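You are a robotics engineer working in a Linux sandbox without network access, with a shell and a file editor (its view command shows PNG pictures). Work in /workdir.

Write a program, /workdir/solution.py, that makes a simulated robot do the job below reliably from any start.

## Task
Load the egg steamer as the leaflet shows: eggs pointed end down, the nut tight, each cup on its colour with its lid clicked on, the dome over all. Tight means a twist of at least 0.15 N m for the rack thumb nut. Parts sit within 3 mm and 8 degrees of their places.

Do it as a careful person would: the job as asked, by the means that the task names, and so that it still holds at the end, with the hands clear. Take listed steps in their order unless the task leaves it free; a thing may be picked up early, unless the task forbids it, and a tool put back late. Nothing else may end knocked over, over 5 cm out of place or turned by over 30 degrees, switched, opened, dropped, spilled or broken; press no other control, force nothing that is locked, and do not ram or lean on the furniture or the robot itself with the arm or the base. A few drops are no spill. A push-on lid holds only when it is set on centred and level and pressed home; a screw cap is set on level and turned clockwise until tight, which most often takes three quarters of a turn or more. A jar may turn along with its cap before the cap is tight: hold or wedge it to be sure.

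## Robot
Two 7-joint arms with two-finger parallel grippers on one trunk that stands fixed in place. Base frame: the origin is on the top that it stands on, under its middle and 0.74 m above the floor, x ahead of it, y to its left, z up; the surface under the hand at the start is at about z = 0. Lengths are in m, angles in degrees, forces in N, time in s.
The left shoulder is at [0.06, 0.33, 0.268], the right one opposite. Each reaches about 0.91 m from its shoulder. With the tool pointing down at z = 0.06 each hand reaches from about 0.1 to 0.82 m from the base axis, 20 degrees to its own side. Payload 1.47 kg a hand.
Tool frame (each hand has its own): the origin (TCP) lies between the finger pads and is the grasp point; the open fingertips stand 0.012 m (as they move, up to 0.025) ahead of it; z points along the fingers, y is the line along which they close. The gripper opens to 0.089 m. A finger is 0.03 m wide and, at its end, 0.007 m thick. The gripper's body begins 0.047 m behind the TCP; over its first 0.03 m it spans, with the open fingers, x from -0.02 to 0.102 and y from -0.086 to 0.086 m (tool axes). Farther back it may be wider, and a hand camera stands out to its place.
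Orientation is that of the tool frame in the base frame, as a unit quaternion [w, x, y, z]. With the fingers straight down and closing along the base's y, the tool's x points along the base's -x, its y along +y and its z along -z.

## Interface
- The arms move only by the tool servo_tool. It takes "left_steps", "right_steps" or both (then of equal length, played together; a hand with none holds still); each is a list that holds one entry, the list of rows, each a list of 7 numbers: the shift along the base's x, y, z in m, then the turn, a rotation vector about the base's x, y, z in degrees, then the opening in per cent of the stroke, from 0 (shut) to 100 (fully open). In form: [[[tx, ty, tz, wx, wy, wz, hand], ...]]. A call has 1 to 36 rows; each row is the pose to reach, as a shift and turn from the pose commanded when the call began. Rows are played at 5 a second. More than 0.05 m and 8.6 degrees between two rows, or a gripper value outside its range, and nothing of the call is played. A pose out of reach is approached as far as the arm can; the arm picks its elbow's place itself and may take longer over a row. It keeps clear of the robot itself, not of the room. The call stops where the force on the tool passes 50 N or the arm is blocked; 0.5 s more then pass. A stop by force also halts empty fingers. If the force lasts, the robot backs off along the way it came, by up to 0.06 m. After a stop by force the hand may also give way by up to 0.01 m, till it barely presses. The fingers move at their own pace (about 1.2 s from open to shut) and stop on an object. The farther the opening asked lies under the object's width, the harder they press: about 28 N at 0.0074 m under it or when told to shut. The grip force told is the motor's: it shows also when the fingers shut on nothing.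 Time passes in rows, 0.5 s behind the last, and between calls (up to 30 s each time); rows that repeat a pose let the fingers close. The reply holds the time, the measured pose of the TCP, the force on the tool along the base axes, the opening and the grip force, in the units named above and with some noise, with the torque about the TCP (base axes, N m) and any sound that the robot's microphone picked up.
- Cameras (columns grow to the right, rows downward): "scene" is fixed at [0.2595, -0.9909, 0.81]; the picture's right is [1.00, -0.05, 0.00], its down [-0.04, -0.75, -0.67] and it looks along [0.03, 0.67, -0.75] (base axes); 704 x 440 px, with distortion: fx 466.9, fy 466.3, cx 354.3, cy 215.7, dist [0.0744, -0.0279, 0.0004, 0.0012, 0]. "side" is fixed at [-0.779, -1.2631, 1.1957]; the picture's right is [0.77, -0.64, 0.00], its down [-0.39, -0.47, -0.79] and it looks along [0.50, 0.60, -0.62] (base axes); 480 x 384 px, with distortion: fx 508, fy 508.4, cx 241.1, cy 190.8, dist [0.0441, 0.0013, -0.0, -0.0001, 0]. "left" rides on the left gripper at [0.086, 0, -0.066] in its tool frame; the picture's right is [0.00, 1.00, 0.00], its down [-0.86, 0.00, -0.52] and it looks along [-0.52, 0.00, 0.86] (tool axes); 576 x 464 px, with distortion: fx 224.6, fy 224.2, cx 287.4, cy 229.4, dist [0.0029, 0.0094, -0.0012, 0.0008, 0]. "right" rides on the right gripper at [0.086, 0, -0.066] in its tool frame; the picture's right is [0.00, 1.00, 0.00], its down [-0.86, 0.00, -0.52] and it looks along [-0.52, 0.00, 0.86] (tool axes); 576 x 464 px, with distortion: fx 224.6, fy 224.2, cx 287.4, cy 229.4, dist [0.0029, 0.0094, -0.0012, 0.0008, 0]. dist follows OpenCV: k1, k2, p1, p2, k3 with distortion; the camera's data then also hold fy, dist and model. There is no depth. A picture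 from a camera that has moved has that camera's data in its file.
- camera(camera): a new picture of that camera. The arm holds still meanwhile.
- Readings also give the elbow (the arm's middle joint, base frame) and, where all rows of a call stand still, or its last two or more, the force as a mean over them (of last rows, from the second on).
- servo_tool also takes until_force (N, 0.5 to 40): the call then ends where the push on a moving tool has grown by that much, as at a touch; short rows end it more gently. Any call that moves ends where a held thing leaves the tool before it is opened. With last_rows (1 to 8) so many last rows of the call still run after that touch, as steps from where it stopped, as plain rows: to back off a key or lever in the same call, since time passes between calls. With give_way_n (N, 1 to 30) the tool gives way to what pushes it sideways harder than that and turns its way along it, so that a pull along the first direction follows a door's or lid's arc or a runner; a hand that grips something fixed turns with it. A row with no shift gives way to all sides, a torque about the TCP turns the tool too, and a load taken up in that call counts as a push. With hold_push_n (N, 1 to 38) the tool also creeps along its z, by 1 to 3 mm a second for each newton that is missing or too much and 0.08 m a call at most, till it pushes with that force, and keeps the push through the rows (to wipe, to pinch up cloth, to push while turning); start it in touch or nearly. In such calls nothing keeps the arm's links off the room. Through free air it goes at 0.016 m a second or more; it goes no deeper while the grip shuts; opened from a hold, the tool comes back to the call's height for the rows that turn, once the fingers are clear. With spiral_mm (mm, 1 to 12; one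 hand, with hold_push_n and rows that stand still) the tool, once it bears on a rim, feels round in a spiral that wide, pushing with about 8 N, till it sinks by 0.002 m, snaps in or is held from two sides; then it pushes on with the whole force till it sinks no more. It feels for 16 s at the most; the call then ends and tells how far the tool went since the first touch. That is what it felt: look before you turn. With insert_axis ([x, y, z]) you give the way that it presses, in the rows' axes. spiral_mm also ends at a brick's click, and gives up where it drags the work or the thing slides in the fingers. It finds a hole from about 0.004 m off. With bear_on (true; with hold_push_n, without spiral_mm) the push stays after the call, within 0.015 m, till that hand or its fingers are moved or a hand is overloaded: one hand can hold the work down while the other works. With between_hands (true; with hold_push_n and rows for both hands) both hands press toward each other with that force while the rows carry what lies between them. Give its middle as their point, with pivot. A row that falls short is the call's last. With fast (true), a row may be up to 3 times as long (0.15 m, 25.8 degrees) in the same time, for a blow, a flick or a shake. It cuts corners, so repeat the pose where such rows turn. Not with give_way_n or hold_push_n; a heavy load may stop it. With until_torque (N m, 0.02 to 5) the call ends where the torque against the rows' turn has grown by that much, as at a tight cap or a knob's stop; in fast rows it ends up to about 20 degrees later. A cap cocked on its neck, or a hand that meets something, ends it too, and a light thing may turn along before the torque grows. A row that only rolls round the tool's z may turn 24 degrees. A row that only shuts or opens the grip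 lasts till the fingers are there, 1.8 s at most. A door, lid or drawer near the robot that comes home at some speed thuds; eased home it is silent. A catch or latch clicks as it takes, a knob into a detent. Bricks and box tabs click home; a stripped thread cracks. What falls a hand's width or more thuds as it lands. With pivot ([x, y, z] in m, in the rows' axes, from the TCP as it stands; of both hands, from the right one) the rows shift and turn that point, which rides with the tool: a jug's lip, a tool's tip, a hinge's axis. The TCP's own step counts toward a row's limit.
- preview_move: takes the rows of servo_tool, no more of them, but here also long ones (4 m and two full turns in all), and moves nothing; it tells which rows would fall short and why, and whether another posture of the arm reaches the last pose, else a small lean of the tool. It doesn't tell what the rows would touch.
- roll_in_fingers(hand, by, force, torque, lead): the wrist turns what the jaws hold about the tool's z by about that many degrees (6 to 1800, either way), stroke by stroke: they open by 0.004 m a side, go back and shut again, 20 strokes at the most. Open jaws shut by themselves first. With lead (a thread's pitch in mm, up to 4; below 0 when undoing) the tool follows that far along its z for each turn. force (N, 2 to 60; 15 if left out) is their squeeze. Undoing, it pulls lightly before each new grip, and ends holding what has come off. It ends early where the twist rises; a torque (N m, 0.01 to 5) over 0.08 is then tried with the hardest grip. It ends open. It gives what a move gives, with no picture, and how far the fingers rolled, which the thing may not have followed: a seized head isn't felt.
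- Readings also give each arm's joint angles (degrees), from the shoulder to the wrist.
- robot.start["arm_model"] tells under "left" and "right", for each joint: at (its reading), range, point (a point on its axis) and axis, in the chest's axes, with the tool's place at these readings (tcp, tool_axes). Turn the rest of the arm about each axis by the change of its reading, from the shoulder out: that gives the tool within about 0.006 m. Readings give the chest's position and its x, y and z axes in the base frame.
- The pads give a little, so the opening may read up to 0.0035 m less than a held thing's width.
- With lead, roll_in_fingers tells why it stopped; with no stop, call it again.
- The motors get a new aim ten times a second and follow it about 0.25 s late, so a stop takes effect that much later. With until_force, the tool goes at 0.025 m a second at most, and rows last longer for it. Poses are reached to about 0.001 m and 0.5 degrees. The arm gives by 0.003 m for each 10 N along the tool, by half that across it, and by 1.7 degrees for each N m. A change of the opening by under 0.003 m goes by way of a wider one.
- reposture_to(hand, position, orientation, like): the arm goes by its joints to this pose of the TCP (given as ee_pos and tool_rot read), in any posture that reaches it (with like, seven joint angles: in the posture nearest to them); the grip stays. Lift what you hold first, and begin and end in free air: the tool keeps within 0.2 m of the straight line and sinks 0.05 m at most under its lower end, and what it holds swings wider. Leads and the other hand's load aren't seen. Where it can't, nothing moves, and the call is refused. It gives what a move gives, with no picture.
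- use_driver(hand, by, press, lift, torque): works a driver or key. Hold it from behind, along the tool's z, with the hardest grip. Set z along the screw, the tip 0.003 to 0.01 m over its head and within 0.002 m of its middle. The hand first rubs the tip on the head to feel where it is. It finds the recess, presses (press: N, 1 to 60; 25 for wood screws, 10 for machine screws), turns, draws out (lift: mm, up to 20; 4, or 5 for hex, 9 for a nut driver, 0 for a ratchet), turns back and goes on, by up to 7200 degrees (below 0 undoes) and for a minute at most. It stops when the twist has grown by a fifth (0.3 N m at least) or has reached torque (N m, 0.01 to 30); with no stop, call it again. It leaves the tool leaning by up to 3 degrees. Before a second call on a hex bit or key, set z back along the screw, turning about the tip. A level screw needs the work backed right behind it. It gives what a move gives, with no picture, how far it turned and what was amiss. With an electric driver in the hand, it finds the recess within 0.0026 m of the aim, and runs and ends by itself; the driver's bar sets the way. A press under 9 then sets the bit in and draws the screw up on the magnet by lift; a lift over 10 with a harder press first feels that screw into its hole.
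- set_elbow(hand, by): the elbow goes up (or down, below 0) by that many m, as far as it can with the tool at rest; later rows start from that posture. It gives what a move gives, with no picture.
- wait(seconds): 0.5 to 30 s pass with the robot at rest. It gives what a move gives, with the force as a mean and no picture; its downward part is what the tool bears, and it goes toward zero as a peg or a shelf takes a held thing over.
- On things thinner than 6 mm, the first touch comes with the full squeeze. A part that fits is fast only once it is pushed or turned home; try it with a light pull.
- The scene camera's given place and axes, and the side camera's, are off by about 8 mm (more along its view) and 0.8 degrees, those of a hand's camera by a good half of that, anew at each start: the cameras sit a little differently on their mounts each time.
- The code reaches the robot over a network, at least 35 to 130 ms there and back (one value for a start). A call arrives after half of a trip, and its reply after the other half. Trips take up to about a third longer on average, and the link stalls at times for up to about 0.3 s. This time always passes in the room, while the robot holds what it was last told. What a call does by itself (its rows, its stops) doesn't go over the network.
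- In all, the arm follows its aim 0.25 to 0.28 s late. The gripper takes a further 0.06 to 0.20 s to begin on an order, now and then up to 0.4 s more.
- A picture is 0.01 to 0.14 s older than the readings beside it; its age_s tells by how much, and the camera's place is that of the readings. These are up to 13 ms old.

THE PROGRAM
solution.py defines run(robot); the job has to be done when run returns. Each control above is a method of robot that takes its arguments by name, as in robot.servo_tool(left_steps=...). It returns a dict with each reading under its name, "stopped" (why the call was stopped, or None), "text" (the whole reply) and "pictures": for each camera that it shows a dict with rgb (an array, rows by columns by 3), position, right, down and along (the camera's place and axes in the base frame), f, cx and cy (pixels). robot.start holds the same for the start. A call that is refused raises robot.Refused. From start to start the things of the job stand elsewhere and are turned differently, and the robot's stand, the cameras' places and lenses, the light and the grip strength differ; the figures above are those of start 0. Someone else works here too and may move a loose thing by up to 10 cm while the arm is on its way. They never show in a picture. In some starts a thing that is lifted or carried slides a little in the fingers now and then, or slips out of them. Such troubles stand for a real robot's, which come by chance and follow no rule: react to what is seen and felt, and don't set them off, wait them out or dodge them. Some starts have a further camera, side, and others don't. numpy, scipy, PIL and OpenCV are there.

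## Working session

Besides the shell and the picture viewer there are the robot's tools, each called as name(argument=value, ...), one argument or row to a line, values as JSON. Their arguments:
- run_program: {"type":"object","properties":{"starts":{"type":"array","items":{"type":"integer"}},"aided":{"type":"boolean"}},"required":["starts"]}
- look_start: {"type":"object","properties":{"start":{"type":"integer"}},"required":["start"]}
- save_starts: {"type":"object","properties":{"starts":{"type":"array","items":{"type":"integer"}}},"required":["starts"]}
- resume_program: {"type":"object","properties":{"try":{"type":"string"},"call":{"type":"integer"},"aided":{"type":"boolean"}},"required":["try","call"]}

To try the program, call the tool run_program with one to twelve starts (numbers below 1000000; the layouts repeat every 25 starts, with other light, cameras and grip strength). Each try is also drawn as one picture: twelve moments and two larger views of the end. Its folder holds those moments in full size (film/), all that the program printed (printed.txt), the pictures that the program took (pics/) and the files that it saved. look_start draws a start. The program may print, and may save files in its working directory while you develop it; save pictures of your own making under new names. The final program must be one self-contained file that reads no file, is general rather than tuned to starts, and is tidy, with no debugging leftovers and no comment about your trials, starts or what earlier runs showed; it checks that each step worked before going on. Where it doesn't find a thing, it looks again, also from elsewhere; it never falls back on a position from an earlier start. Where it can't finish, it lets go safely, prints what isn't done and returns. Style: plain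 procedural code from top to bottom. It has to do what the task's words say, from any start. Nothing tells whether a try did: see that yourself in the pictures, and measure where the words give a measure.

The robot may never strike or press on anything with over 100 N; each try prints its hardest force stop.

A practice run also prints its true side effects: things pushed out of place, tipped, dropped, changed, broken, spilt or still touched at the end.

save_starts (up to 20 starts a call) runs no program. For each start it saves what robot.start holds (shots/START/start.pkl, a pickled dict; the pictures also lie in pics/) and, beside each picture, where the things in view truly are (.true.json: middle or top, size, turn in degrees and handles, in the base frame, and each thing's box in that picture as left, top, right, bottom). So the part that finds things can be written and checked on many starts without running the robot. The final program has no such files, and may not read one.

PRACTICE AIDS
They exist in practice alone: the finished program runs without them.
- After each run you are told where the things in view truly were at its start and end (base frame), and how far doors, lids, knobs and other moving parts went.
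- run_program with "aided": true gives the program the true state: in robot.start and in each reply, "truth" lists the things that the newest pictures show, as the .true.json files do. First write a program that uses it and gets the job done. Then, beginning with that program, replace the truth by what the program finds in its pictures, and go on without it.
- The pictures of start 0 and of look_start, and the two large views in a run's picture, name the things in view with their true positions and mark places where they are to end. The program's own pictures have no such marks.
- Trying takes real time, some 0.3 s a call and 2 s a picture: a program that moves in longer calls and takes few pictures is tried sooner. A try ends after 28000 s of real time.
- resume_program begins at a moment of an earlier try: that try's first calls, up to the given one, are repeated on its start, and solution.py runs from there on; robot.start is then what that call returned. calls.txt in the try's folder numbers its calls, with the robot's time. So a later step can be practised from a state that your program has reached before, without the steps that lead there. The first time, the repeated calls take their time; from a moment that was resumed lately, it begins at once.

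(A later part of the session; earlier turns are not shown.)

```bash
cd /workdir && ls && wc -l src/* && cat build.sh && cat src/a_head* src/b_parts* src/c_vision*
```

```text
build.sh
ctx.sh
dev_ba.py
dev_core.py
dev_dims.py
dev_fing.py
dev_plan.py
dev_sec.py
dev_v.py
dv.py
ed.py
geo.py
lib_move.py
mkheld.py
mkset.py
pics
runs
shots
solution.py
src
start0
t_close.py
tmp
tools_mont.py
tools_view.py
  101 src/a_head.py
  135 src/b_parts.py
  226 src/c_vision.py
   71 src/collect1.py
  164 src/d_find.py
   87 src/e_room.py
  173 src/f_move.py
  134 src/h_plan.py
  194 src/i_look.py
  284 src/j_work.py
   65 src/z_dev.py
 1634 total
#!/bin/bash
cd /workdir/src; cat a_head.py b_parts.py c_vision.py d_find.py e_room.py f_move.py h_plan.py i_look.py j_work.py > ../solution.py
[ "$1" = dev ] && cat z_dev.py >> ../solution.py
cd ..; python3 -c "import ast;ast.parse(open('solution.py').read())"; wc -l solution.py
"""Load the egg steamer as its leaflet shows.

Order of work: egg rack, six eggs, tier post, cup rack, thumb nut, four cups,
four lids, dome. Parts are found by fitting their outlines to the pictures of
the hand cameras. Every part is looked at again before it is gripped, while it
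is held and after it is set down.

Lengths are in m and angles in degrees. A hand pose is [x, y, z, yaw, lean]:
yaw is the direction in which the hand's camera stands out, and lean tips the
hand about the line along which its fingers close, camera downward.
"""
import re
from types import SimpleNamespace

import cv2
import numpy as np
from scipy.spatial.transform import Rotation

HANDS = ("left", "right")
OTHER = {"left": "right", "right": "left"}
SHOULDER = {"left": np.array([0.06, 0.33, 0.268]), "right": np.array([0.06, -0.33, 0.268])}
PARKED = {"left": (0.55, 45, 0.35, 0, 0), "right": (0.6, -75, 0.32, 0, 0)}
STROKE = 0.089
CAMERA_AT = np.array([0.0864, 0.0, -0.0661])
CAMERA_AXES = np.array([[0.0, -0.8559, -0.5171], [1.0, 0.0, 0.0], [0.0, -0.5171, 0.8559]])
AREA = np.array([[-0.02, -0.82], [0.68, 0.44]])
# The robot's own trunk and arm columns, as upright cylinders (x, y, radius, bottom, top).
STAND = np.array([[0.0, 0.0, 0.054, 0, 0.06], [0.022, 0.0, 0.04, 0.06, 0.112], [-0.02, 0.0, 0.04, 0.06, 0.112],
                  [-0.07, 0.0, 0.04, 0.06, 0.5]]
                 + [[0.06, y, *rest] for y in (0.33, -0.33)
                    for rest in ((0.063, 0, 0.014), (0.048, 0, 0.16), (0.06, 0.16, 0.33))])
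UP = np.array([0.0, 0.0, 1.0, 0.0, 0.0])
BARRED = 100.0

job = SimpleNamespace()


class Trouble(Exception):
    """A step did not go as it should."""


# ---------------------------------------------------------------- geometry

def wrap(angle, period=360):
    return (angle + period / 2) % period - period / 2


def toward(angle):
    a = np.radians(angle)
    return np.stack([np.cos(a), np.sin(a), np.zeros_like(a)], -1)


def bearing(vector):
    return np.degrees(np.arctan2(vector[..., 1], vector[..., 0]))


def flat_length(vector):
    return np.hypot(vector[..., 0], vector[..., 1])


def unit(vector):
    return vector / (np.linalg.norm(vector, axis=-1, keepdims=True) + 1e-12)


def turned(points, angle):
    c, s = np.cos(np.radians(angle)), np.sin(np.radians(angle))
    x, y = c * points[..., 0] - s * points[..., 1], s * points[..., 0] + c * points[..., 1]
    return np.stack([x, y, points[..., 2] + 0 * x], -1)


def tool_axes(poses):
    """Matrices whose columns are the tool's x, y and z."""
    lean = np.radians(poses[..., 4])
    c, s, zero = np.cos(lean), np.sin(lean), 0 * lean
    columns = [c, zero, -s], [zero, zero - 1, zero], [-s, zero, -c]
    return np.stack([turned(np.stack(column, -1), poses[..., 3]) for column in columns], -1)


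def as_pose(at, axes):
    """Hand poses from the tool's places and axes."""
    lean = np.degrees(np.arctan2(-axes[..., 2, 0], -axes[..., 2, 2]))
    return np.stack([*np.moveaxis(at, -1, 0), bearing(axes[..., 1]) + 90, lean], -1)


def to_polar(hand, poses):
    """Poses as radius, heading, height, wrist twist and lean about the hand's shoulder."""
    out = poses[..., :3] - SHOULDER[hand]
    heading = bearing(out)
    twist = wrap(poses[..., 3] - heading)
    return np.stack([flat_length(out), heading, poses[..., 2], twist, poses[..., 4]], -1)


def from_polar(hand, polar):
    radius, heading, z, twist, lean = np.moveaxis(np.asarray(polar, float), -1, 0)
    x, y, _ = np.moveaxis(SHOULDER[hand] + np.asarray(radius)[..., None] * toward(heading), -1, 0)
    return np.stack([x, y, z, heading + twist, lean], -1)


def grid(*axes):
    return np.stack(np.meshgrid(*axes, indexing="ij"), -1).reshape(-1, len(axes)).astype(float)


# ------------------------------------------------------------------- parts

def lathe(*profile, at=(0, 0, 0)):
    """Points on a round body, from (radius, height) pairs."""
    ring = toward(np.arange(0, 360, 6.0))
    return np.concatenate([ring * radius + at + z * UP[:3] for radius, z in profile])


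def block(half_x, half_y, *heights):
    return grid([-half_x, half_x], [-half_y, half_y], heights)


def dots(radius, z, count=8):
    return toward(np.arange(count) * 360 / count) * radius + z * UP[:3]


def shape(edges, solids, marks, period=0, masks_itself=False, **hues):
    """What a part looks like and what room it takes.

    Edges are convex bodies, each with the colour step from outside its outline to inside, and NEAR
    or FAR if only that side of it shows. Solids are upright cylinders (x, y, radius, height) that
    hold the part. At its marks it shows hues within the given ranges. Period is the turn after
    which it looks the same, 0 for a round part.
    """
    return SimpleNamespace(edges=edges, solids=np.array(solids, float), marks=marks, hues=hues,
                           period=period, masks_itself=masks_itself, radius=solids[0][2])


NEAR, FAR = 1, -1
LIGHT, DARK, ANY = (1, 0, 0), (-1, 0, 0), (0, 0, 0)
RED, NOT_RED, YELLOW, BLUE = (0, 1, 0), (0, -1, 0), (0, 0, 1), (0, -0.4, -0.9)
TINT = {"orange": (0, 0.7, 0.7), "green": (0, -0.7, 0.7)}
GREY = {"red": (-0.09, 0.12), "yellow": (-0.18, 0.2)}
EGG_SEATS, CUP_SEATS = dots(0.0531, 0, 6), turned(dots(0.049, 0, 4), 45)
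CUP_COLOURS = ("green", "orange", "green", "orange")
EGG_PROFILE = [(0.0212 * np.sin(a) * (1 + 0.15 * np.cos(a)), 0.0323 + 0.029 * np.cos(a))
               for a in np.linspace(0, np.pi, 25)]

COUNTS = {"egg rack": 1, "base": 1, "cup rack": 1, "dome": 1, "cup": 4, "egg": 6, "post": 1, "nut": 1, "lid": 4}
SHAPES = {
    "base": shape(
        [(lathe((0.0897, 0.011), (0.0897, 0.0387)), RED), (lathe((0.0903, 0.04), (0.0903, 0.0546)), ANY)],
        [(0, 0, 0.09, 0.054), (0, 0, 0.009, 0.078)],
        dots(0.09, 0.025, 24), masks_itself=True, red=(0.5, 2), yellow=(0.1, 0.65)),
    "egg rack": shape(
        [(lathe((radius, 0.0194), at=seat), step)
         for seat in EGG_SEATS for radius, step in ((0.0217, LIGHT), (0.0185, DARK))],
        [(0, 0, 0.078, 0.0042), (0, 0, 0.016, 0.02)] + [(x, y, 0.0217, 0.0194) for x, y, _ in EGG_SEATS],
        np.r_[dots(0.035, 0.015), dots(0.065, 0.015, 12)], period=60, grain=(0.03, 0.2), **GREY),
    "hub": shape([(block(0.013, 0.0095, 0.02), LIGHT), (block(0.0085, 0.005, 0.016), DARK)], [(0, 0, 0.016, 0.02)], None),
    "egg": shape(
        [(lathe(*EGG_PROFILE), TINT["orange"])],
        [(0, 0, 0.0215, 0.046), (0, 0, 0.02, 0.052), (0, 0, 0.017, 0.057), (0, 0, 0.012, 0.0613)],
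        dots(0.015, 0.037), red=(0.3, 0.58), yellow=(0.3, 0.68)),
    "post": shape(
        [(block(0.0128, 0.0091, 0, 0.0475), DARK)],
        [(0, 0, 0.016, 0.048), (0, 0, 0.009, 0.068), (0, 0, 0.005, 0.082)],
        np.r_[dots(0.007, 0.005, 4), dots(0.007, 0.045, 4)], period=180, light=(0, 0.6), **GREY),
    "cup rack": shape(
        [(lathe((0.0276, 0.0043), (0.0276, 0.011), at=seat), TINT[colour])
         for seat, colour in zip(CUP_SEATS, CUP_COLOURS)] + [(lathe((0.077, 0), (0.077, 0.0043)), BLUE)],
        [(0, 0, 0.077, 0.0043), (0, 0, 0.016, 0.02)] + [(x, y, 0.0276, 0.011) for x, y, _ in CUP_SEATS],
        np.r_[dots(0.035, 0.004), dots(0.065, 0.004, 12)], period=180, masks_itself=True,
        red=(-0.35, -0.06), yellow=(-0.6, -0.12)),
    "nut": shape(
        [(lathe((0.0126, 0.0005), (0.0125, 0.0178)), YELLOW), (lathe((0.0125, 0.0178)), (0.5, 0, 0.85))],
        [(0, 0, 0.0128, 0.018)],
        dots(0.008, 0.014), red=(0.05, 0.38), yellow=(0.5, 1.5)),
    "cup": shape(
        [(lathe((0.0218, 0.001), (0.0232, 0.03)), YELLOW), (lathe((0.0216, 0.03)), LIGHT, NEAR),
         (lathe((0.0213, 0.0267)), LIGHT, FAR)],
        [(0, 0, 0.023, 0.03)],
        dots(0.014, 0.027), red=(-0.03, 0.34), yellow=(0.2, 0.65)),
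    "lid": shape(
        [(lathe((0.0265, 0.0103)), LIGHT), (lathe((0.0265, 0), (0.0265, 0.0103)), ANY)], [(0, 0, 0.0265, 0.0103)],
        dots(0.02, 0.0103), light=(1.08, 9), **GREY),
    "dome": shape(
        [(lathe((0.085, 0), (0.085, 0.0082)), (-0.4, 0.9, 0)), (lathe((0.0178, 0.1238), (0.0153, 0.148)), DARK)],
        [(0, 0, 0.085, 0.112), (0, 0, 0.065, 0.124), (0, 0, 0.018, 0.149)],
        dots(0.011, 0.142), light=(0, 0.65), **GREY),
}


def new_thing(kind, at, yaw=0.0):
    return SimpleNamespace(kind=kind, at=np.array(at, float), axes=turned(np.eye(3), yaw).T,
                           colour=None, seat=None, lost=False, done=False)


def moved(things, shift=0.0, turn=(0, 0, 0), centre=0.0):
    """Copies of the things, turned by a rotation vector about the centre and then shifted."""
    turn = Rotation.from_rotvec(turn, degrees=True).as_matrix()
    copies = [SimpleNamespace(**vars(thing)) for thing in things]
    for thing in copies:
        thing.at, thing.axes = centre + turn @ (thing.at - centre) + shift, turn @ thing.axes
    return copies


def known(without=None):
    """The things whose places are known. What is in the steamer is lost along with the base."""
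    return [thing for thing in job.things
            if not (thing.lost or thing.seat and job.base.lost or thing is without)]


def yaw_of(thing):
    return float(bearing(thing.axes[:, 0]))


def tilt_of(thing, up=UP[:3]):
    return np.degrees(np.arccos(min(1, thing.axes[:, 2] @ up)))


def solids_of(things):
    """Upright cylinders (x, y, radius, bottom, top) that hold these things."""
    rows = [np.empty((0, 5))]
    for thing in things:
        x, y, radius, height = SHAPES[thing.kind].solids.T
        middles = thing.at + np.column_stack([x, y, height / 2]) @ thing.axes.T
        sine, cosine = flat_length(thing.axes[:, 2]), abs(thing.axes[2, 2])
        half = height / 2 * cosine + radius * sine
        rows.append(np.column_stack([middles[:, :2], radius + height / 2 * sine, middles[:, 2] - half, middles[:, 2] + half]))
    return np.concatenate(rows)


def fingertip(opening):
    """How far the fingertips stand ahead of the TCP."""
    return np.sqrt(0.055**2 - (opening / 2 - 0.009)**2) - 0.030


def finger_sections(opening):
    """Cross-sections (z, half width, inner y, outer y) of one finger, from its tip back."""
    sections = np.array([(0, 13, 0, 7), (-16, 15, 0, 7), (-18, 15, 0, 12), (-40, 15, 0, 13),
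                         (-48, 17, 0, 22), (-62, 19, 0, 44), (-85, 19, 0, 44)]) / 1000
    return sections + [fingertip(opening), 0, opening / 2, opening / 2]


# ------------------------------------------------------------------ vision

def make_view(hand, picture, opening):
    """A picture as brightness, redness and yellowness, with the pose it was taken from."""
    u, _, vt = np.linalg.svd(np.array([picture["right"], picture["down"], picture["along"]]).T)
    view = SimpleNamespace(hand=hand, lens=picture, frame=u @ vt, position=np.array(picture["position"]))
    view.tool = view.frame @ CAMERA_AXES.T
    view.tcp = view.position - view.tool @ CAMERA_AT
    mix = np.array([[1 / 3, 1, 0.5], [1 / 3, -1, 0.5], [1 / 3, 0, -1]])
    colour = (picture["rgb"] * job.balance[hand]) @ mix
    view.colour = cv2.GaussianBlur(colour.astype(np.float32), (0, 0), 0.6)
    view.hues = hues_of(view.colour)
    aim_view(view)
    view.free = np.zeros(colour.shape[:2], np.uint8)
    view.free[4:385, 4:-4] = 1
    sections = finger_sections(opening)
    for side in (-1, 1):
        corners = np.stack([grid([-x, x], [side * inner, side * outer], [z]) for z, x, inner, outer in sections])
        spots = pixels(view, view.tcp + corners @ view.tool.T).astype(np.int32)
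        for k in range(len(sections) - 1):
            cv2.fillConvexPoly(view.free, cv2.convexHull(spots[k:k + 2].reshape(-1, 2)), 0)
    view.free = cv2.erode(view.free, np.ones((7, 7), np.uint8))
    return view


def hues_of(colour):
    """Measures of each pixel that do not hang on the strength of the light."""
    bright = colour[..., 0] + 10
    small = cv2.resize(np.clip(bright * 0.7, 1, 255).astype(np.uint8), None, fx=0.25, fy=0.25)
    around = cv2.resize(cv2.medianBlur(small, 41), bright.shape[::-1]) / np.float32(0.7)
    grain = cv2.blur(np.abs(bright / cv2.blur(bright, (9, 9)) - 1), (9, 9))
    return {"light": bright / around, "red": colour[..., 1] / bright, "yellow": colour[..., 2] / bright, "grain": grain}


def aim_view(view):
    """Place the camera as its measured mount says."""
    mount = job.mount[view.hand]
    view.eye = view.position + view.frame @ mount[:3]
    view.axes = view.frame @ Rotation.from_rotvec(mount[3:], degrees=True).as_matrix()


def pixels(view, points):
    local = (points - view.eye) @ view.axes
    x, y = np.moveaxis(np.clip(local[..., :2] / np.maximum(local[..., 2:], 1e-3), -3, 3), -1, 0)
    k1, k2, p1, p2, k3 = view.lens["dist"]
    r2 = x * x + y * y
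    swell = 1 + r2 * (k1 + r2 * (k2 + r2 * k3))
    u = x * swell + 2 * p1 * x * y + p2 * (r2 + 2 * x * x)
    v = y * swell + 2 * p2 * x * y + p1 * (r2 + 2 * y * y)
    return np.stack([view.lens["cx"] + view.lens["f"] * u, view.lens["cy"] + view.lens["fy"] * v], -1)


def sample(image, spots, method=cv2.INTER_LINEAR):
    flat = spots.reshape(-1, 2).astype(np.float32)
    padded = np.resize(flat, (len(flat) // 512 + 1, 512, 2)) if len(flat) else np.zeros((1, 1, 2), np.float32)
    values = cv2.remap(image, padded, None, method).reshape(-1, *image.shape[2:])
    return values[:len(flat)].reshape(spots.shape[:-1] + image.shape[2:])


def hidden(points, eye, solids):
    """Which points lie behind or in one of these cylinders, as seen from the eye."""
    ray = (eye - points)[:, None]
    to_axis = solids[:, :2] - points[:, None, :2]
    rise = np.where(np.abs(ray[..., 2]) < 1e-6, 1e-6, ray[..., 2])
    ends = np.sort([(solids[:, k] - points[:, 2:]) / rise for k in (3, 4)], axis=0)
    first, last = np.maximum(ends[0], 0), np.minimum(ends[1], 1)
    nearest = (to_axis * ray[..., :2]).sum(-1) / ((ray[..., :2]**2).sum(-1) + 1e-12)
    miss = to_axis - ray[..., :2] * np.clip(nearest, first, last)[..., None]
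    return ((first < last) & (flat_length(miss) < solids[:, 2])).any(1)


def outline(view, thing, others=(), spacing=2.5):
    """The thing's outline as the camera should see it: points, inward normals and colour steps.

    The normals are one pixel long, and longer where a pixel covers less than 0.8 mm.
    """
    form, rows = SHAPES[thing.kind], []
    for body, step, *facing in form.edges:
        points = thing.at + body @ thing.axes.T
        spots = pixels(view, points)
        order = cv2.convexHull(spots.astype(np.float32), returnPoints=False)[:, 0]
        order = np.r_[order, order[0]]
        sides = np.diff(spots[order], axis=0)
        along = np.r_[0, np.cumsum(flat_length(sides) + 1e-9)]
        count = int(np.clip(along[-1] / spacing, 12, 120))
        marks = (np.arange(count) + 0.5) * along[-1] / count
        side = np.searchsorted(along, marks) - 1
        share = ((marks - along[side]) / np.diff(along)[side])[:, None]
        rim = points[order[side]] * (1 - share) + points[order[side + 1]] * share
        shown = unit(rim - points.mean(0)) @ toward(bearing(view.eye - thing.at)) * sum(facing) > -0.01 + 0.3 * len(facing)
        rows.append(np.column_stack([rim, unit(sides[side, ::-1] * [-1, 1]), np.tile(step, (count, 1))])[shown])
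    rows = np.concatenate(rows)
    screens = np.concatenate([STAND, solids_of(others) + [0, 0, 0.001, 0, -0.001]])
    if form.masks_itself:
        screens = np.concatenate([screens, solids_of([thing]) - [0, 0, 0.002, 0, 0.001]])
    seen = sample(view.free, pixels(view, rows[:, :3]), cv2.INTER_NEAREST) > 0
    seen &= ~hidden(rows[:, :3], view.eye, screens)
    stretch = np.clip(0.0008 * view.lens["f"] / np.linalg.norm(rows[seen, :3] - view.eye, axis=1), 1, 2.5)
    return SimpleNamespace(points=rows[seen, :3], normals=rows[seen, 3:5] * stretch[:, None], steps=rows[seen, 5:],
                           count=int(seen.sum()), share=seen.mean())


def step_size(change, steps):
    """How much of a colour change runs the expected way."""
    return np.where(steps.any(-1), (change * steps).sum(-1), np.linalg.norm(change, axis=-1))


def edge_gaps(view, line, reach):
    """For each outline point: how many pixels inward the picture's edge lies, and if there is one."""
    offsets = np.arange(-reach - 1.5, reach + 1.51, 0.5)
    tangents = line.normals[:, ::-1] * [1, -1]
    spots = pixels(view, line.points)[:, None] + line.normals[:, None] * offsets[:, None]
    strips = [sample(view.colour, spots + k * tangents[:, None], cv2.INTER_CUBIC) for k in (-1, 0, 1)]
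    profile = sum(strips) / 3
    change = profile[:, 2:] - profile[:, :-2]
    rise = step_size(change, line.steps[:, None])
    across = np.abs(step_size(strips[2] - strips[0], line.steps[:, None]))[:, 2:-2] / 2
    straight = across < 0.6 * rise[:, 1:-1]
    rise = np.hypot(rise, 0.5 * change[..., 0]) * np.clip(rise / 2, 0, 1)
    before, peak, after = rise[:, :-2], rise[:, 1:-1], rise[:, 2:]
    offsets = offsets[2:-2]
    merit = np.where((peak >= before) & (peak > after) & (peak > 2) & straight,
                     peak * np.exp(-0.5 * (offsets / reach)**2), 0)
    best = np.arange(len(merit)), merit.argmax(1)
    shift = 0.25 * (before[best] - after[best]) / np.minimum(before[best] - 2 * peak[best] + after[best], -1e-6)
    return offsets[best[1]] + np.clip(shift, -0.25, 0.25), merit[best] > 0


def edge_rates(view, line, centre):
    """Pixels that each outline point moves inward for a shift and a turn about the centre."""
    travels = pixels(view, line.points[:, None] + 1e-5 * np.eye(3)) - pixels(view, line.points)[:, None]
    rates = (travels * line.normals[:, None]).sum(-1) / (line.normals**2).sum(1, keepdims=True) / 1e-5
    return np.column_stack([rates, np.radians(np.cross(line.points - centre, rates))])


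def solve(rates, gaps, drift, reach, trust=1.0):
    """Robust least squares for a step of unknowns that have a spread of 1 and have drifted so far."""
    step = np.zeros(len(drift))
    for scale in np.geomspace(reach, max(0.4, reach / 5), 5):
        weights = trust / (1 + ((gaps - rates @ step) / scale)**2)**2 / (4 * scale**2)
        normal = rates.T @ (rates * weights[:, None]) + np.eye(len(drift))
        step = np.linalg.solve(normal, rates.T @ (gaps * weights) - drift)
    return step


def slack(x=0.0, y=0.0, z=0.0, roll=0.0, pitch=0.0, yaw=0.0, heading=0.0):
    """How far a fit may move a thing, along and about axes turned to this heading."""
    return np.kron(np.eye(2), turned(np.eye(3), heading).T) * [x, y, z, roll, pitch, yaw]


def fit(things, views, freedom, others=(), centre=None, reaches=(4, 2.5, 1.5, 1.5)):
    """Move the things as one body until their outlines lie on the pictures' edges.

    Returns moved copies, the share of the visible outline that matches and the share that is visible.
    """
    centre = things[0].at if centre is None else centre
    drift = np.zeros(6)
    for reach in reaches:
        rates, gaps, count, share = [np.empty((0, 6))], [np.empty(0)], 0, 0.0
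        for view in views:
            for thing in things:
                line = outline(view, thing, [t for t in things if t is not thing] + list(others))
                gap, found = edge_gaps(view, line, reach)
                rates.append(edge_rates(view, line, centre)[found] @ freedom)
                gaps.append(gap[found])
                count, share = count + line.count, max(share, line.share)
        rates, gaps = np.concatenate(rates), np.concatenate(gaps)
        step = solve(rates, gaps, drift, reach, trust=min(1, 40 / (len(gaps) + 1)))
        drift += step
        things = moved(things, *np.split(freedom @ step, 2), centre)
    return things, (np.abs(gaps - rates @ step) < 0.8).sum() / (count + 6), share


def best_fit(options, views, freedom, others=(), centre=None):
    """Fit several guesses at the same things. The first one stands unless another matches clearly better."""
    fits = [fit(things, views, freedom, others, centre) for things in options]
    return max(fits, key=lambda result: result[1] + 0.12 * (result is fits[0]))


def match_score(view, thing, shifts, others=()):
    """How well the outline, moved by each of these shifts, runs along the right colour steps."""
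    line = outline(view, thing, others, spacing=5)
    spots = pixels(view, line.points + shifts[:, None])
    change = sample(view.colour, spots + 1.3 * line.normals) - sample(view.colour, spots - 1.3 * line.normals)
    return np.tanh(step_size(change, line.steps) / 10).sum(1) / (line.count + 4)


def search(guesses, views, radius, others=(), ways=np.eye(3)[:2]):
    """Of these guesses at a thing, the one that best matches the pictures, shifted along these ways to where it does."""
    pitch = 1.3 * min(np.linalg.norm(guesses[0].at - view.eye) / view.lens["f"] for view in views)
    pitch = max(pitch, 0.0022 if len(ways) == 3 else 0.001)
    line = np.arange(-(radius // pitch), radius // pitch + 1) * pitch
    shifts = grid(*[line] * len(ways)) @ ways
    scores = np.array([sum(match_score(view, guess, shifts, others) for view in views) for guess in guesses])
    best, shift = np.unravel_index(scores.argmax(), scores.shape)
    return moved([guesses[best]], shifts[shift])


def calibrate(hand, landmark, views):
    """Measure how the hand's camera sits on its mount from several pictures of one thing."""
    others, sightings = known(landmark), []
    for view in views:
        guesses = [new_thing(landmark.kind, landmark.at, yaw_of(landmark) + turn) for turn in (-4, 0, 4)]
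        start = search(guesses, [view], 0.02, others)
        (guess,), match, share = fit(start, [view], slack(0.01, 0.01, 0.01, 1, 1, 3), others)
        if match > 0.6 and share > 0.5:
            line = outline(view, guess, others)
            gap, found = edge_gaps(view, line, 1.5)
            spots = pixels(view, line.points) + line.normals * gap[:, None]
            sightings.append((view, (line.points[found] - guess.at) @ guess.axes, line.normals[found], spots[found]))
    spread, freedom = np.array([0.004, 0.004, 0.008, 0.5, 0.5, 0.5]), slack(0.02, 0.02, yaw=10)
    for reach in (20, 5, 1.5) if sightings else ():
        rates, gaps = [], []
        for view, body, normals, spots in sightings:
            line = SimpleNamespace(points=landmark.at + body @ landmark.axes.T, normals=normals)
            by_camera = -edge_rates(view, line, view.eye) @ np.kron(np.eye(2), view.frame) * spread
            rates.append(np.column_stack([by_camera, edge_rates(view, line, landmark.at) @ freedom]))
            gaps.append(((spots - pixels(view, line.points)) * normals).sum(1) / (normals**2).sum(1))
        step = solve(np.concatenate(rates), np.concatenate(gaps), np.r_[job.mount[hand] / spread, np.zeros(6)], reach)
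        job.mount[hand] = job.mount[hand] + step[:6] * spread
        adopt(landmark, *moved([landmark], *np.split(freedom @ step[6:], 2), landmark.at))
        for view in views:
            aim_view(view)
    return len(sightings) >= 3 and np.mean(np.abs(np.concatenate(gaps) - np.concatenate(rates) @ step) < 0.8) > 0.8
```

```bash
cd /workdir && cat src/d_find* src/e_room* src/f_move*
```

```text
def hue_score(view, kind, spots):
    """For a thing of this kind at each spot: the share of its marks that show its hues."""
    form, cue = SHAPES[kind], view.free.astype(np.float32)
    for name, (low, high) in form.hues.items():
        cue *= (view.hues[name] > low) & (view.hues[name] < high)
    return sample(cue, pixels(view, spots[..., None, :] + form.marks)).mean(-1)


def overlaps(thing, others):
    return any(flat_length(thing.at - other.at) < SHAPES[thing.kind].radius + SHAPES[other.kind].radius - 0.006
               for other in others)


def on_table(spots):
    """Which spots lie in the working area and off the robot's own feet."""
    feet = STAND[STAND[:, 3] == 0]
    clear = (flat_length(spots[..., None, :2] - feet[:, :2]) > feet[:, 2]).all(-1)
    return clear & ((spots[..., :2] > AREA[0]) & (spots[..., :2] < AREA[1])).all(-1)


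def level_slack(kind, spread=0.01):
    return slack(spread, spread, yaw=8 if SHAPES[kind].period else 0)


def likely_spots(kind, views, others, around=None):
    """Vacant spots on the table where the pictures show the hues of this kind of thing."""
    low, high = AREA if around is None else (around[:2] - 0.15, around[:2] + 0.15)
    radius, xs, ys = SHAPES[kind].radius, np.arange(low[0], high[0], 0.005), np.arange(low[1], high[1], 0.005)
    spots = grid(xs, ys, [0]).reshape(len(xs), len(ys), 3)
    votes = 0
    for view in views:
        score = hue_score(view, kind, spots)
        votes += np.maximum(cv2.GaussianBlur(score, (0, 0), 0.5 + radius * 15)
                            - 0.8 * cv2.GaussianBlur(score, (0, 0), 2 + radius * 200), 0)
    votes *= on_table(spots)
    for other in others:
        votes *= flat_length(spots - other.at) > radius + SHAPES[other.kind].radius - 0.012
    peaks = votes == cv2.dilate(votes, np.ones([2 * int(radius / 0.005) + 1] * 2, np.uint8))
    peaks &= votes > (0.03 if kind == "base" else 0.25)
    return spots[peaks][np.argsort(-votes[peaks])][:4 if radius > 0.05 else 60]


def find(kind, views, others):
    """Things of this kind that stand on the table beside the others, the surest first."""
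    form, found = SHAPES[kind], []
    yaws = np.arange(0, form.period or 1, 5 if form.period == 60 else 12)
    for spot in likely_spots(kind, views, others):
        shares = np.array([outline(view, new_thing(kind, spot), others, spacing=8).share for view in views])
        merits = shares * [hue_score(view, kind, spot) / np.linalg.norm(spot - view.eye) for view in views]
        seeing = [view for view, share in zip(views, shares) if share > 0.2]
        best = [views[k] for k in np.argsort(-merits)[:4] if merits[k] > 0]
        for group in [best] * bool(best and form.period and job.calibrated) + [[view] for view in best[:2]]:
            start = search([new_thing(kind, spot, yaw) for yaw in yaws], group, 0.007 + 0.2 * form.radius, others)
            (guess,), match, share = fit(start, group, level_slack(kind), others)
            if match > 0.45 and share > 0.2:
                (guess,), match, _ = fit([guess], seeing if job.calibrated else group, level_slack(kind), others)
                hue = max(hue_score(view, kind, guess.at) for view in seeing + group)
                if match > 0.4 and on_table(guess.at) and hue > (0.08 if kind == "base" else 0.5):
                    found.append((match * shares.sum() / (shares.sum() + 0.5), guess))
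                    break
    kept = []
    for _, guess in sorted(found, key=lambda pair: -pair[0]):
        if not overlaps(guess, kept + list(others)):
            kept.append(guess)
    return kept


def stances(thing, spot):
    """Guesses at how a thing may stand or lie at a spot, each with its middle as high as if it stood."""
    form = SHAPES[thing.kind]
    tilts = {"egg": (20, 40, 65, 90), "post": (90,), "nut": (90,), "cup": (10,), "lid": (10,)}.get(thing.kind, ())
    angles = np.r_[grid(yaw_of(thing) + np.arange(-12, 13, 6 if form.period else 30), [0], [0]),
                   grid(range(0, 360, 24), tilts, (0, 90) if form.period else (0,))]
    middle = spot + UP[:3] * form.edges[0][0][:, 2].mean()
    return [moved([new_thing(thing.kind, spot)], 0, turn, middle)[0]
            for turn in Rotation.from_euler("ZYZ", angles, degrees=True).as_rotvec(degrees=True)]


def find_askew(thing, views, spots):
    """The thing, in whatever way it stands or lies near one of these spots, and how well it matches."""
    others, best = known(thing), (thing, 0)
    for spot in spots:
        (guess,) = search(stances(thing, spot), views, 0.016, others, np.eye(3))
        middle = solids_of([guess])[0]
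        middle = np.r_[middle[:2], middle[3:].mean()]
        (guess,), match, share = fit([guess], views, slack(0.004, 0.004, 0.004, 8, 8, 8), others, middle,
                                     (6, 4, 2.5, 1.5, 1.5))
        if tilt_of(guess) < 4 and abs(guess.at[2]) < 0.004:
            level = new_thing(thing.kind, guess.at * [1, 1, 0], yaw_of(guess))
            (guess,), match, share = fit([level], views, level_slack(thing.kind), others)
        if match > best[1] and share > 0.3:
            best = guess, match
        if best[1] > 0.7:
            break
    return best


def settle_hub(rack, views):
    """Turn the egg rack by sixths until its oblong hub lies as the pictures show it."""
    options = [new_thing("hub", rack.at, yaw_of(rack) + turn) for turn in (0, 60, 120)]
    scores = [sum(match_score(view, hub, np.zeros((1, 3)))[0] / np.linalg.norm(view.eye - hub.at)**2 for view in views)
              for hub in options]
    rack.axes = options[int(np.argmax(scores))].axes


def settle_rings(rack, views):
    """Turn the cup rack by a quarter if its orange rings show where the green ones were thought to be."""
    rings = rack.at + (CUP_SEATS[:, None] + dots(0.026, 0.01, 24)) @ rack.axes.T
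    redness = sum(sample(view.hues["red"] * view.free, pixels(view, rings)).sum(1) for view in views)
    if redness @ [1 if colour == "green" else -1 for colour in CUP_COLOURS] > 0:
        rack.axes = turned(rack.axes.T, 90).T


def wall_redness(thing, view, radius, heights, count):
    """Redness at each bearing round an upright wall, and whether the camera sees the wall there."""
    points = thing.at + np.stack([dots(radius, z, count) for z in heights])
    screens = np.concatenate([STAND, solids_of(known(thing))])
    spots = pixels(view, points)
    seen = sample(view.free, spots, cv2.INTER_NEAREST).all(0) & ~hidden(points[0], view.eye, screens)
    seen &= (unit(view.eye - points[0]) * dots(1, 0, count)).sum(1) > 0.15
    return sample(view.hues["red"], spots).mean(0), seen


def cup_colour(cup, views):
    walls = [wall_redness(cup, view, 0.022, (0.012, 0.02), 24) for view in views]
    redness = np.concatenate([red[seen] for red, seen in walls])
    if len(redness) >= 3:
        return "orange" if np.median(redness) > 0.08 else "green"
    return None


def panel_bearing(base, view):
    """Which way the black panel in the base's red band faces, if this picture shows one or both of its ends."""
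    red, seen = wall_redness(base, view, 0.0902, (0.027, 0.03), 720)
    merit, ends = 0, 0
    for side in (-1, 1):
        inward = (np.arange(720)[:, None] + side * np.arange(46, 14, -1)) % 720
        outside, inside = red[inward[:, :7]].mean(1), red[inward[:, 7:14]].mean(1)
        shown = seen[inward].all(1)
        merit += np.where(shown, outside - inside - 0.17, 0)
        ends += shown & (outside - inside > 0.25) & (red[inward[:, 7:]].mean(1) < 0.33)
    merit = merit * (ends > 0)
    return merit.argmax() / 2 if merit.max() > 0.08 else None


def sighting(thing, view):
    """The thing as the picture shows it near its last place, how well it matches and how much of it shows."""
    others = known(thing)
    options = [[thing], search([thing], [view], 0.008, others)]
    (guess,), match, share = best_fit(options, [view], level_slack(thing.kind, 0.002), others)
    return guess, match, share


def fit_held(thing, view):
    """Where the picture shows a thing in the fingers, in which it may slide up or down and swing."""
    across, pads = view.tool[:, 1], view.tcp + 0.015 * view.tool[:, 2]
    swings = [moved([thing], 0, angle * across, pads)[0] for angle in (0, -5, 5, -10, 10)]
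    options = [[thing], search(swings, [view], 0.01, ways=UP[None, :3])]
    freedom = slack(0.0007, 0.0005, 0.001, 0.5, 1.5, 1 if SHAPES[thing.kind].period else 0, bearing(across) + 90)
    (guess,), match, _ = best_fit(options, [view], freedom, centre=pads)
    return guess, match



# ---------------------------------------------------------- room and reach

def slab(low, high, spacing):
    """Points on the faces of a box."""
    points = grid(*[np.linspace(a, b, int(np.ceil((b - a) / spacing)) + 1) for a, b in zip(low, high)])
    return points[(np.isclose(points, low) | np.isclose(points, high)).any(1)]


def hand_points(opening):
    """Points on the skin of the fingers, the gripper's body and the camera, in the tool frame."""
    sections = finger_sections(opening)
    levels = np.sort(np.r_[sections[:, 0], sections[0, 0] - [0.005, 0.01, 0.023, 0.029, 0.035, 0.055, 0.073]])
    rims = []
    for z, x, inner, outer in np.column_stack([np.interp(levels, sections[::-1, 0], column[::-1])
                                               for column in sections.T]):
        rims.append(grid(np.linspace(-x, x, 5), [-outer, -inner, inner, outer], [z]))
    body = [slab((-x, -y, z), (x, y, z), 0.02) for z, x, y in
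            ((-0.047, 0.02, 0.04), (-0.07, 0.038, 0.055), (-0.09, 0.04, 0.058), (-0.11, 0.04, 0.06))]
    wrist = [dots(radius, z, 12) for z, radius in ((-0.13, 0.058), (-0.16, 0.055), (-0.2, 0.05), (-0.25, 0.06))]
    camera = [slab((0.066, -0.019, -0.088), (0.106, 0.019, -0.045), 0.012),
              grid([0.055], [-0.015, 0.015], [-0.095, -0.11])]
    return np.concatenate(rims + body + wrist + camera)


def obstacles(without=None):
    return np.concatenate([STAND, job.tray, solids_of(known(without))])


def clearance(points, poses, solids):
    """For each pose: the least distance from these tool points to the cylinders, and their least height.

    The room behind the racks, where the leaflet leans, counts as taken.
    """
    axes = tool_axes(poses).astype(np.float32)
    x, y, z = (axes[:, k] @ points.T.astype(np.float32) + poses[:, k, None].astype(np.float32) for k in range(3))
    behind = np.maximum(np.maximum(job.far_edge + 0.25 * z - x, z - 0.29), -0.2 - y)
    least, lowest = behind.min(1, initial=0.03), z.min(1)
    spread = np.array([np.min(each, axis=0, initial=9) for each in (x, y, z, -x, -y)]).T
    for cx, cy, radius, _, top in solids.astype(np.float32):
        near = (spread < np.array([cx + radius, cy + radius, top, radius - cx, radius - cy]) + 0.03).all(1)
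        if near.any():
            gaps = np.maximum(np.sqrt((x[:, near] - cx)**2 + (y[:, near] - cy)**2) - radius, z[:, near] - top)
            least = np.minimum(least, gaps.min(1))
    return least, lowest


def arm_shape(hand, poses):
    """Distance from shoulder to wrist, and the angle between forearm and tool, with the elbow up."""
    axis = tool_axes(poses)[..., 2]
    hinge = poses[..., :3] - 0.2468 * axis - SHOULDER[hand]
    forearm = toward(bearing(hinge))
    for _ in range(4):
        wrist = hinge - 0.076 * unit(forearm - axis * (forearm * axis).sum(-1, keepdims=True))
        span = np.linalg.norm(wrist, axis=-1)
        bend = np.arccos(np.clip((span**2 + 0.3512**2 - 0.2977**2) / (2 * span * 0.3512), -1, 1))
        slope = np.arctan2(wrist[..., 2], flat_length(wrist)) - bend - np.radians(12.75)
        forearm = toward(bearing(wrist)) * np.cos(slope)[..., None] + np.sin(slope)[..., None] * UP[:3]
    return span, np.degrees(np.arccos((forearm * axis).sum(-1)))


def column_room(hand, poses):
    """How far the hand stays outside the room that the robot keeps free round its arms' columns."""
    hull = np.r_[[(0.086, 0, -0.07)], dots(1, 0) * [0.035, 0.06, 0] - [0, 0, 0.1], dots(0.025, -0.25)]
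    points = poses[..., None, :3] + hull @ tool_axes(poses).swapaxes(-1, -2)
    housing = SHOULDER[OTHER[hand]] + 0.06 * toward(PARKED[OTHER[hand]][1] + 97.0)
    gaps = [flat_length(points - SHOULDER[side]) - 0.025 * (side != hand) for side in HANDS]
    return np.min(gaps + [flat_length(points - housing) + (points[..., 2] < 0.19)], axis=(0, -1)) - 0.102


def strain(hand, poses):
    """0 where the arm holds these poses with ease, 1 at the limit of its reach, its joints or its room."""
    span, bend = arm_shape(hand, poses)
    twist = np.abs(to_polar(hand, poses)[..., 3])
    return np.max([0 * span, (span - 0.54) / 0.075, (0.2 - span) / 0.06, (40 - bend) / 17, (twist - 90) / 50,
                   1 - column_room(hand, poses) / 0.05], axis=0)


def strain_cost(hand, poses):
    effort = strain(hand, poses)
    return effort**2 + np.where(effort > 1, BARRED * effort, 0)


def squeeze_cost(gaps, wanted):
    return 2 * np.clip(1 - gaps / wanted, 0, None)**2 + np.where(gaps < 0.001, BARRED * (1 - gaps / 0.02), 0)


# ------------------------------------------------------------------ motion

def command(name, **arguments):
    """Call a control of the robot and keep its readings. Returns why it stopped, if it did."""
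    job.reading = getattr(job.robot, name)(**arguments)
    job.heard += " ".join(re.findall(r"heard: .*", job.reading["text"]))
    return job.reading["stopped"] or ""


def tool_frame(hand):
    w, x, y, z = job.reading[hand + "_tool_rot"]
    return np.array(job.reading[hand + "_ee_pos"]), Rotation.from_quat([x, y, z, w]).as_matrix()


def pose_of(hand):
    return as_pose(*tool_frame(hand))


def play(hand, poses, **options):
    """Take the hand through these poses. Returns whether a touch ended the move."""
    while len(poses):
        count = min(36, np.sum(np.abs(poses[:, 3] - poses[0, 3]) < 150))
        at, axes = tool_frame(hand)
        turns = Rotation.from_matrix(tool_axes(poses[:count]) @ axes.T).as_rotvec(degrees=True)
        rows = np.column_stack([poses[:count, :3] - at, turns, np.full(count, 100 * job.opening[hand] / STROKE)])
        stopped = command("servo_tool", **{hand + "_steps": [rows.tolist()]}, **options)
        if job.load and (job.reading[job.load.hand + "_opening"] < job.load.least_width or "left the tool" in stopped):
            if flat_length(pose_of(hand) - job.load.taken) > 0.02:
                job.load.thing.at = pose_of(hand)[:3] * [1, 1, 0]
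            job.load.thing.lost, job.load = True, None
            raise Trouble("it slipped out of the fingers")
        if "as much as was asked" in stopped or "hold_push_n" in options:
            return True
        miss = pose_of(hand) - poses[count - 1]
        if stopped or np.linalg.norm(miss[:3]) > 0.012 or np.abs(wrap(miss[3:])).max() > 3:
            raise Trouble(stopped or "the arm fell short of its aim")
        poses = poses[count:]
    return False


def set_fingers(hand, opening):
    job.opening[hand] = opening
    command("servo_tool", **{hand + "_steps": [[[0, 0, 0, 0, 0, 0, 100 * opening / STROKE]]]})


def feel_to(hand, goal, force=5, step=0.004):
    """Go slowly and straight to a pose near by. Returns whether a touch ended the move."""
    start = pose_of(hand)
    way = np.r_[goal[:3] - start[:3], wrap(goal[3:] - start[3:])]
    count = int(max(np.linalg.norm(way[:3]) / step, np.abs(way[3:]).max() / 2)) + 1
    return play(hand, start + way * np.arange(1, count + 1)[:, None] / count, until_force=force)


def home_in(hand, goal):
    """Take out what is left of the arm's error at a pose."""
    for _ in range(3):
        if np.linalg.norm(pose_of(hand)[:3] - goal[:3]) > 0.0007:
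            play(hand, goal[None])


def leg(hand, start, end, straight=False):
    """Poses between two polar poses, round the shoulder or straight, with a gentle start and stop."""
    first, last = from_polar(hand, start), from_polar(hand, end)
    way = end - start
    length = np.linalg.norm([way[0], way[2], np.radians(way[1]) * max(start[0], end[0])])
    rows = max(length / 0.04, np.hypot(way[1] + way[3], way[4]) / 7.5)
    if rows < 0.02:
        return np.empty((0, 5))
    share = np.linspace(0, 1, int(1.5 * rows) + 3)[1:, None]
    share = share**2 * (3 - 2 * share)
    return first + (last - first) * share if straight else from_polar(hand, start + way * share)


def slowed(hand, poses):
    """The same way in the short steps that suit a loaded hand, shortest up and down."""
    start = pose_of(hand)
    start[3] = poses[0, 3] + wrap(start[3] - poses[0, 3])
    poses = np.vstack([start, poses])
    steps = np.diff(poses, axis=0)
    rows = np.r_[0, np.cumsum(np.maximum(np.hypot(flat_length(steps) / 0.022, steps[:, 2] / 0.006), 1))]
    ticks = np.linspace(0, rows[-1], int(rows[-1]) + 2)[1:]
    return np.column_stack([np.interp(ticks, rows, column) for column in poses.T])


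def hazard(hand, poses, points, solids):
    """What it costs to pass these poses: time, strain, nearness to things and flying lower than they stand."""
    gaps, lowest = clearance(points, poses, solids)
    loose = solids[len(STAND):]
    near = flat_length(poses[:, None, :2] - loose[:, :2]) < loose[:, 2] + 0.14
    unseen = solids_of([thing for thing in job.things if thing.lost or thing.seat and job.base.lost])
    headroom = lowest - (near * loose[:, 4]).max(1, initial=unseen[:, 4].max(initial=0))
    return 0.1 + strain_cost(hand, poses) + 4 * squeeze_cost(gaps, 0.02) + 0.5 * np.clip(1 - headroom / 0.025, 0, 2)


def cheapest(hand, routes, points, solids):
    """Of these lists of polar poses, the cost, the legs and the end of the one that is best to follow."""
    best = np.inf, [], None
    for stops, straight in routes:
        legs = [leg(hand, a, b, straight) for a, b in zip(stops, stops[1:])]
        legs = [poses for poses in legs if len(poses)]
        cost = sum(0.3 + hazard(hand, poses, points, solids).sum() for poses in legs)
        if cost < best[0]:
            best = cost, legs, stops
    return best


def ways_up(polar, height):
    """Ways from a polar pose up to a height: straight, or slanting away from or toward the shoulder."""
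    rise = max(height - polar[2], 0)
    ways = [[polar, polar + UP * rise]]
    for first in (0, 0.04) if rise > 0.04 else (0,) if rise else ():
        for shift in (0.07, 0.14) if polar[0] < 0.35 else (-0.07,):
            ways.append([polar, polar + UP * first, polar + UP * rise + [shift, 0, 0, 0, 0]])
    return [(stops, False) for stops in ways]


def route(hand, start, end, points, solids):
    """The legs of a good way from one polar pose to another: up, across and down."""
    routes = []
    for height in np.arange(min(start[2], end[2]), 0.37, 0.03):
        out, back = (cheapest(hand, ways_up(polar, height), points, solids)[2] for polar in (start, end))
        routes += [(out + back[::-1], straight) for straight in (False, True)]
    return cheapest(hand, routes, points, solids)[1]


def travel(hand, goal):
    """Go to a pose by a way that is clear for the hand and for what it holds."""
    points, solids = hand_points(job.opening[hand]), obstacles()
    loaded = job.load and job.load.hand == hand
    if loaded:
        points, solids = np.concatenate([points, job.load.points]), obstacles(job.load.thing)
    start = to_polar(hand, pose_of(hand))
    wrist = job.reading[hand + "_joint angles"][6] * (1 if hand == "left" else -1)
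    start[3] = wrist + wrap(start[3] - wrist)
    legs = route(hand, start, to_polar(hand, goal), points, solids)
    gaps, _ = clearance(points, np.concatenate([pose_of(hand)[None], goal[None], *legs]), solids)
    if gaps.min() < min(0.002, gaps[:2].min() - 0.002):
        raise Trouble("there is no clear way")
    for poses in legs:
        play(hand, slowed(hand, poses) if loaded else poses)
        raise_elbow(hand)


def raise_elbow(hand):
    """Bring the elbow back up if it has drifted to the side."""
    elbow, tool = (np.array(job.reading[hand + name]) - SHOULDER[hand] for name in ("_elbow", "_ee_pos"))
    wrist = tool - 0.2468 * tool_frame(hand)[1][:, 2]
    if abs(elbow @ toward(bearing(wrist) + 90)) > 0.09:
        command("set_elbow", hand=hand, by=0.3)


def twisted(hand):
    """Whether the upper arm has rolled over, which leaves the shoulder little room to turn."""
    return abs(job.reading[hand + "_joint angles"][2]) > 90


def park(hand):
    pose = from_polar(hand, PARKED[hand])
    if np.linalg.norm(pose_of(hand)[:3] - pose[:3]) > 0.02:
        travel(hand, pose)
    if twisted(hand):
        command("reposture_to", hand=hand, position=job.reading[hand + "_ee_pos"],
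                orientation=job.reading[hand + "_tool_rot"], like=[PARKED[hand][1], 25, 0, 70, 0, 90, 0])


def take_turn(hand, opening):
    """Get the other hand out of the way, so that this one can work."""
    park(OTHER[hand])
    if twisted(hand):
        park(hand)
    job.hand, job.opening[hand] = hand, opening
```

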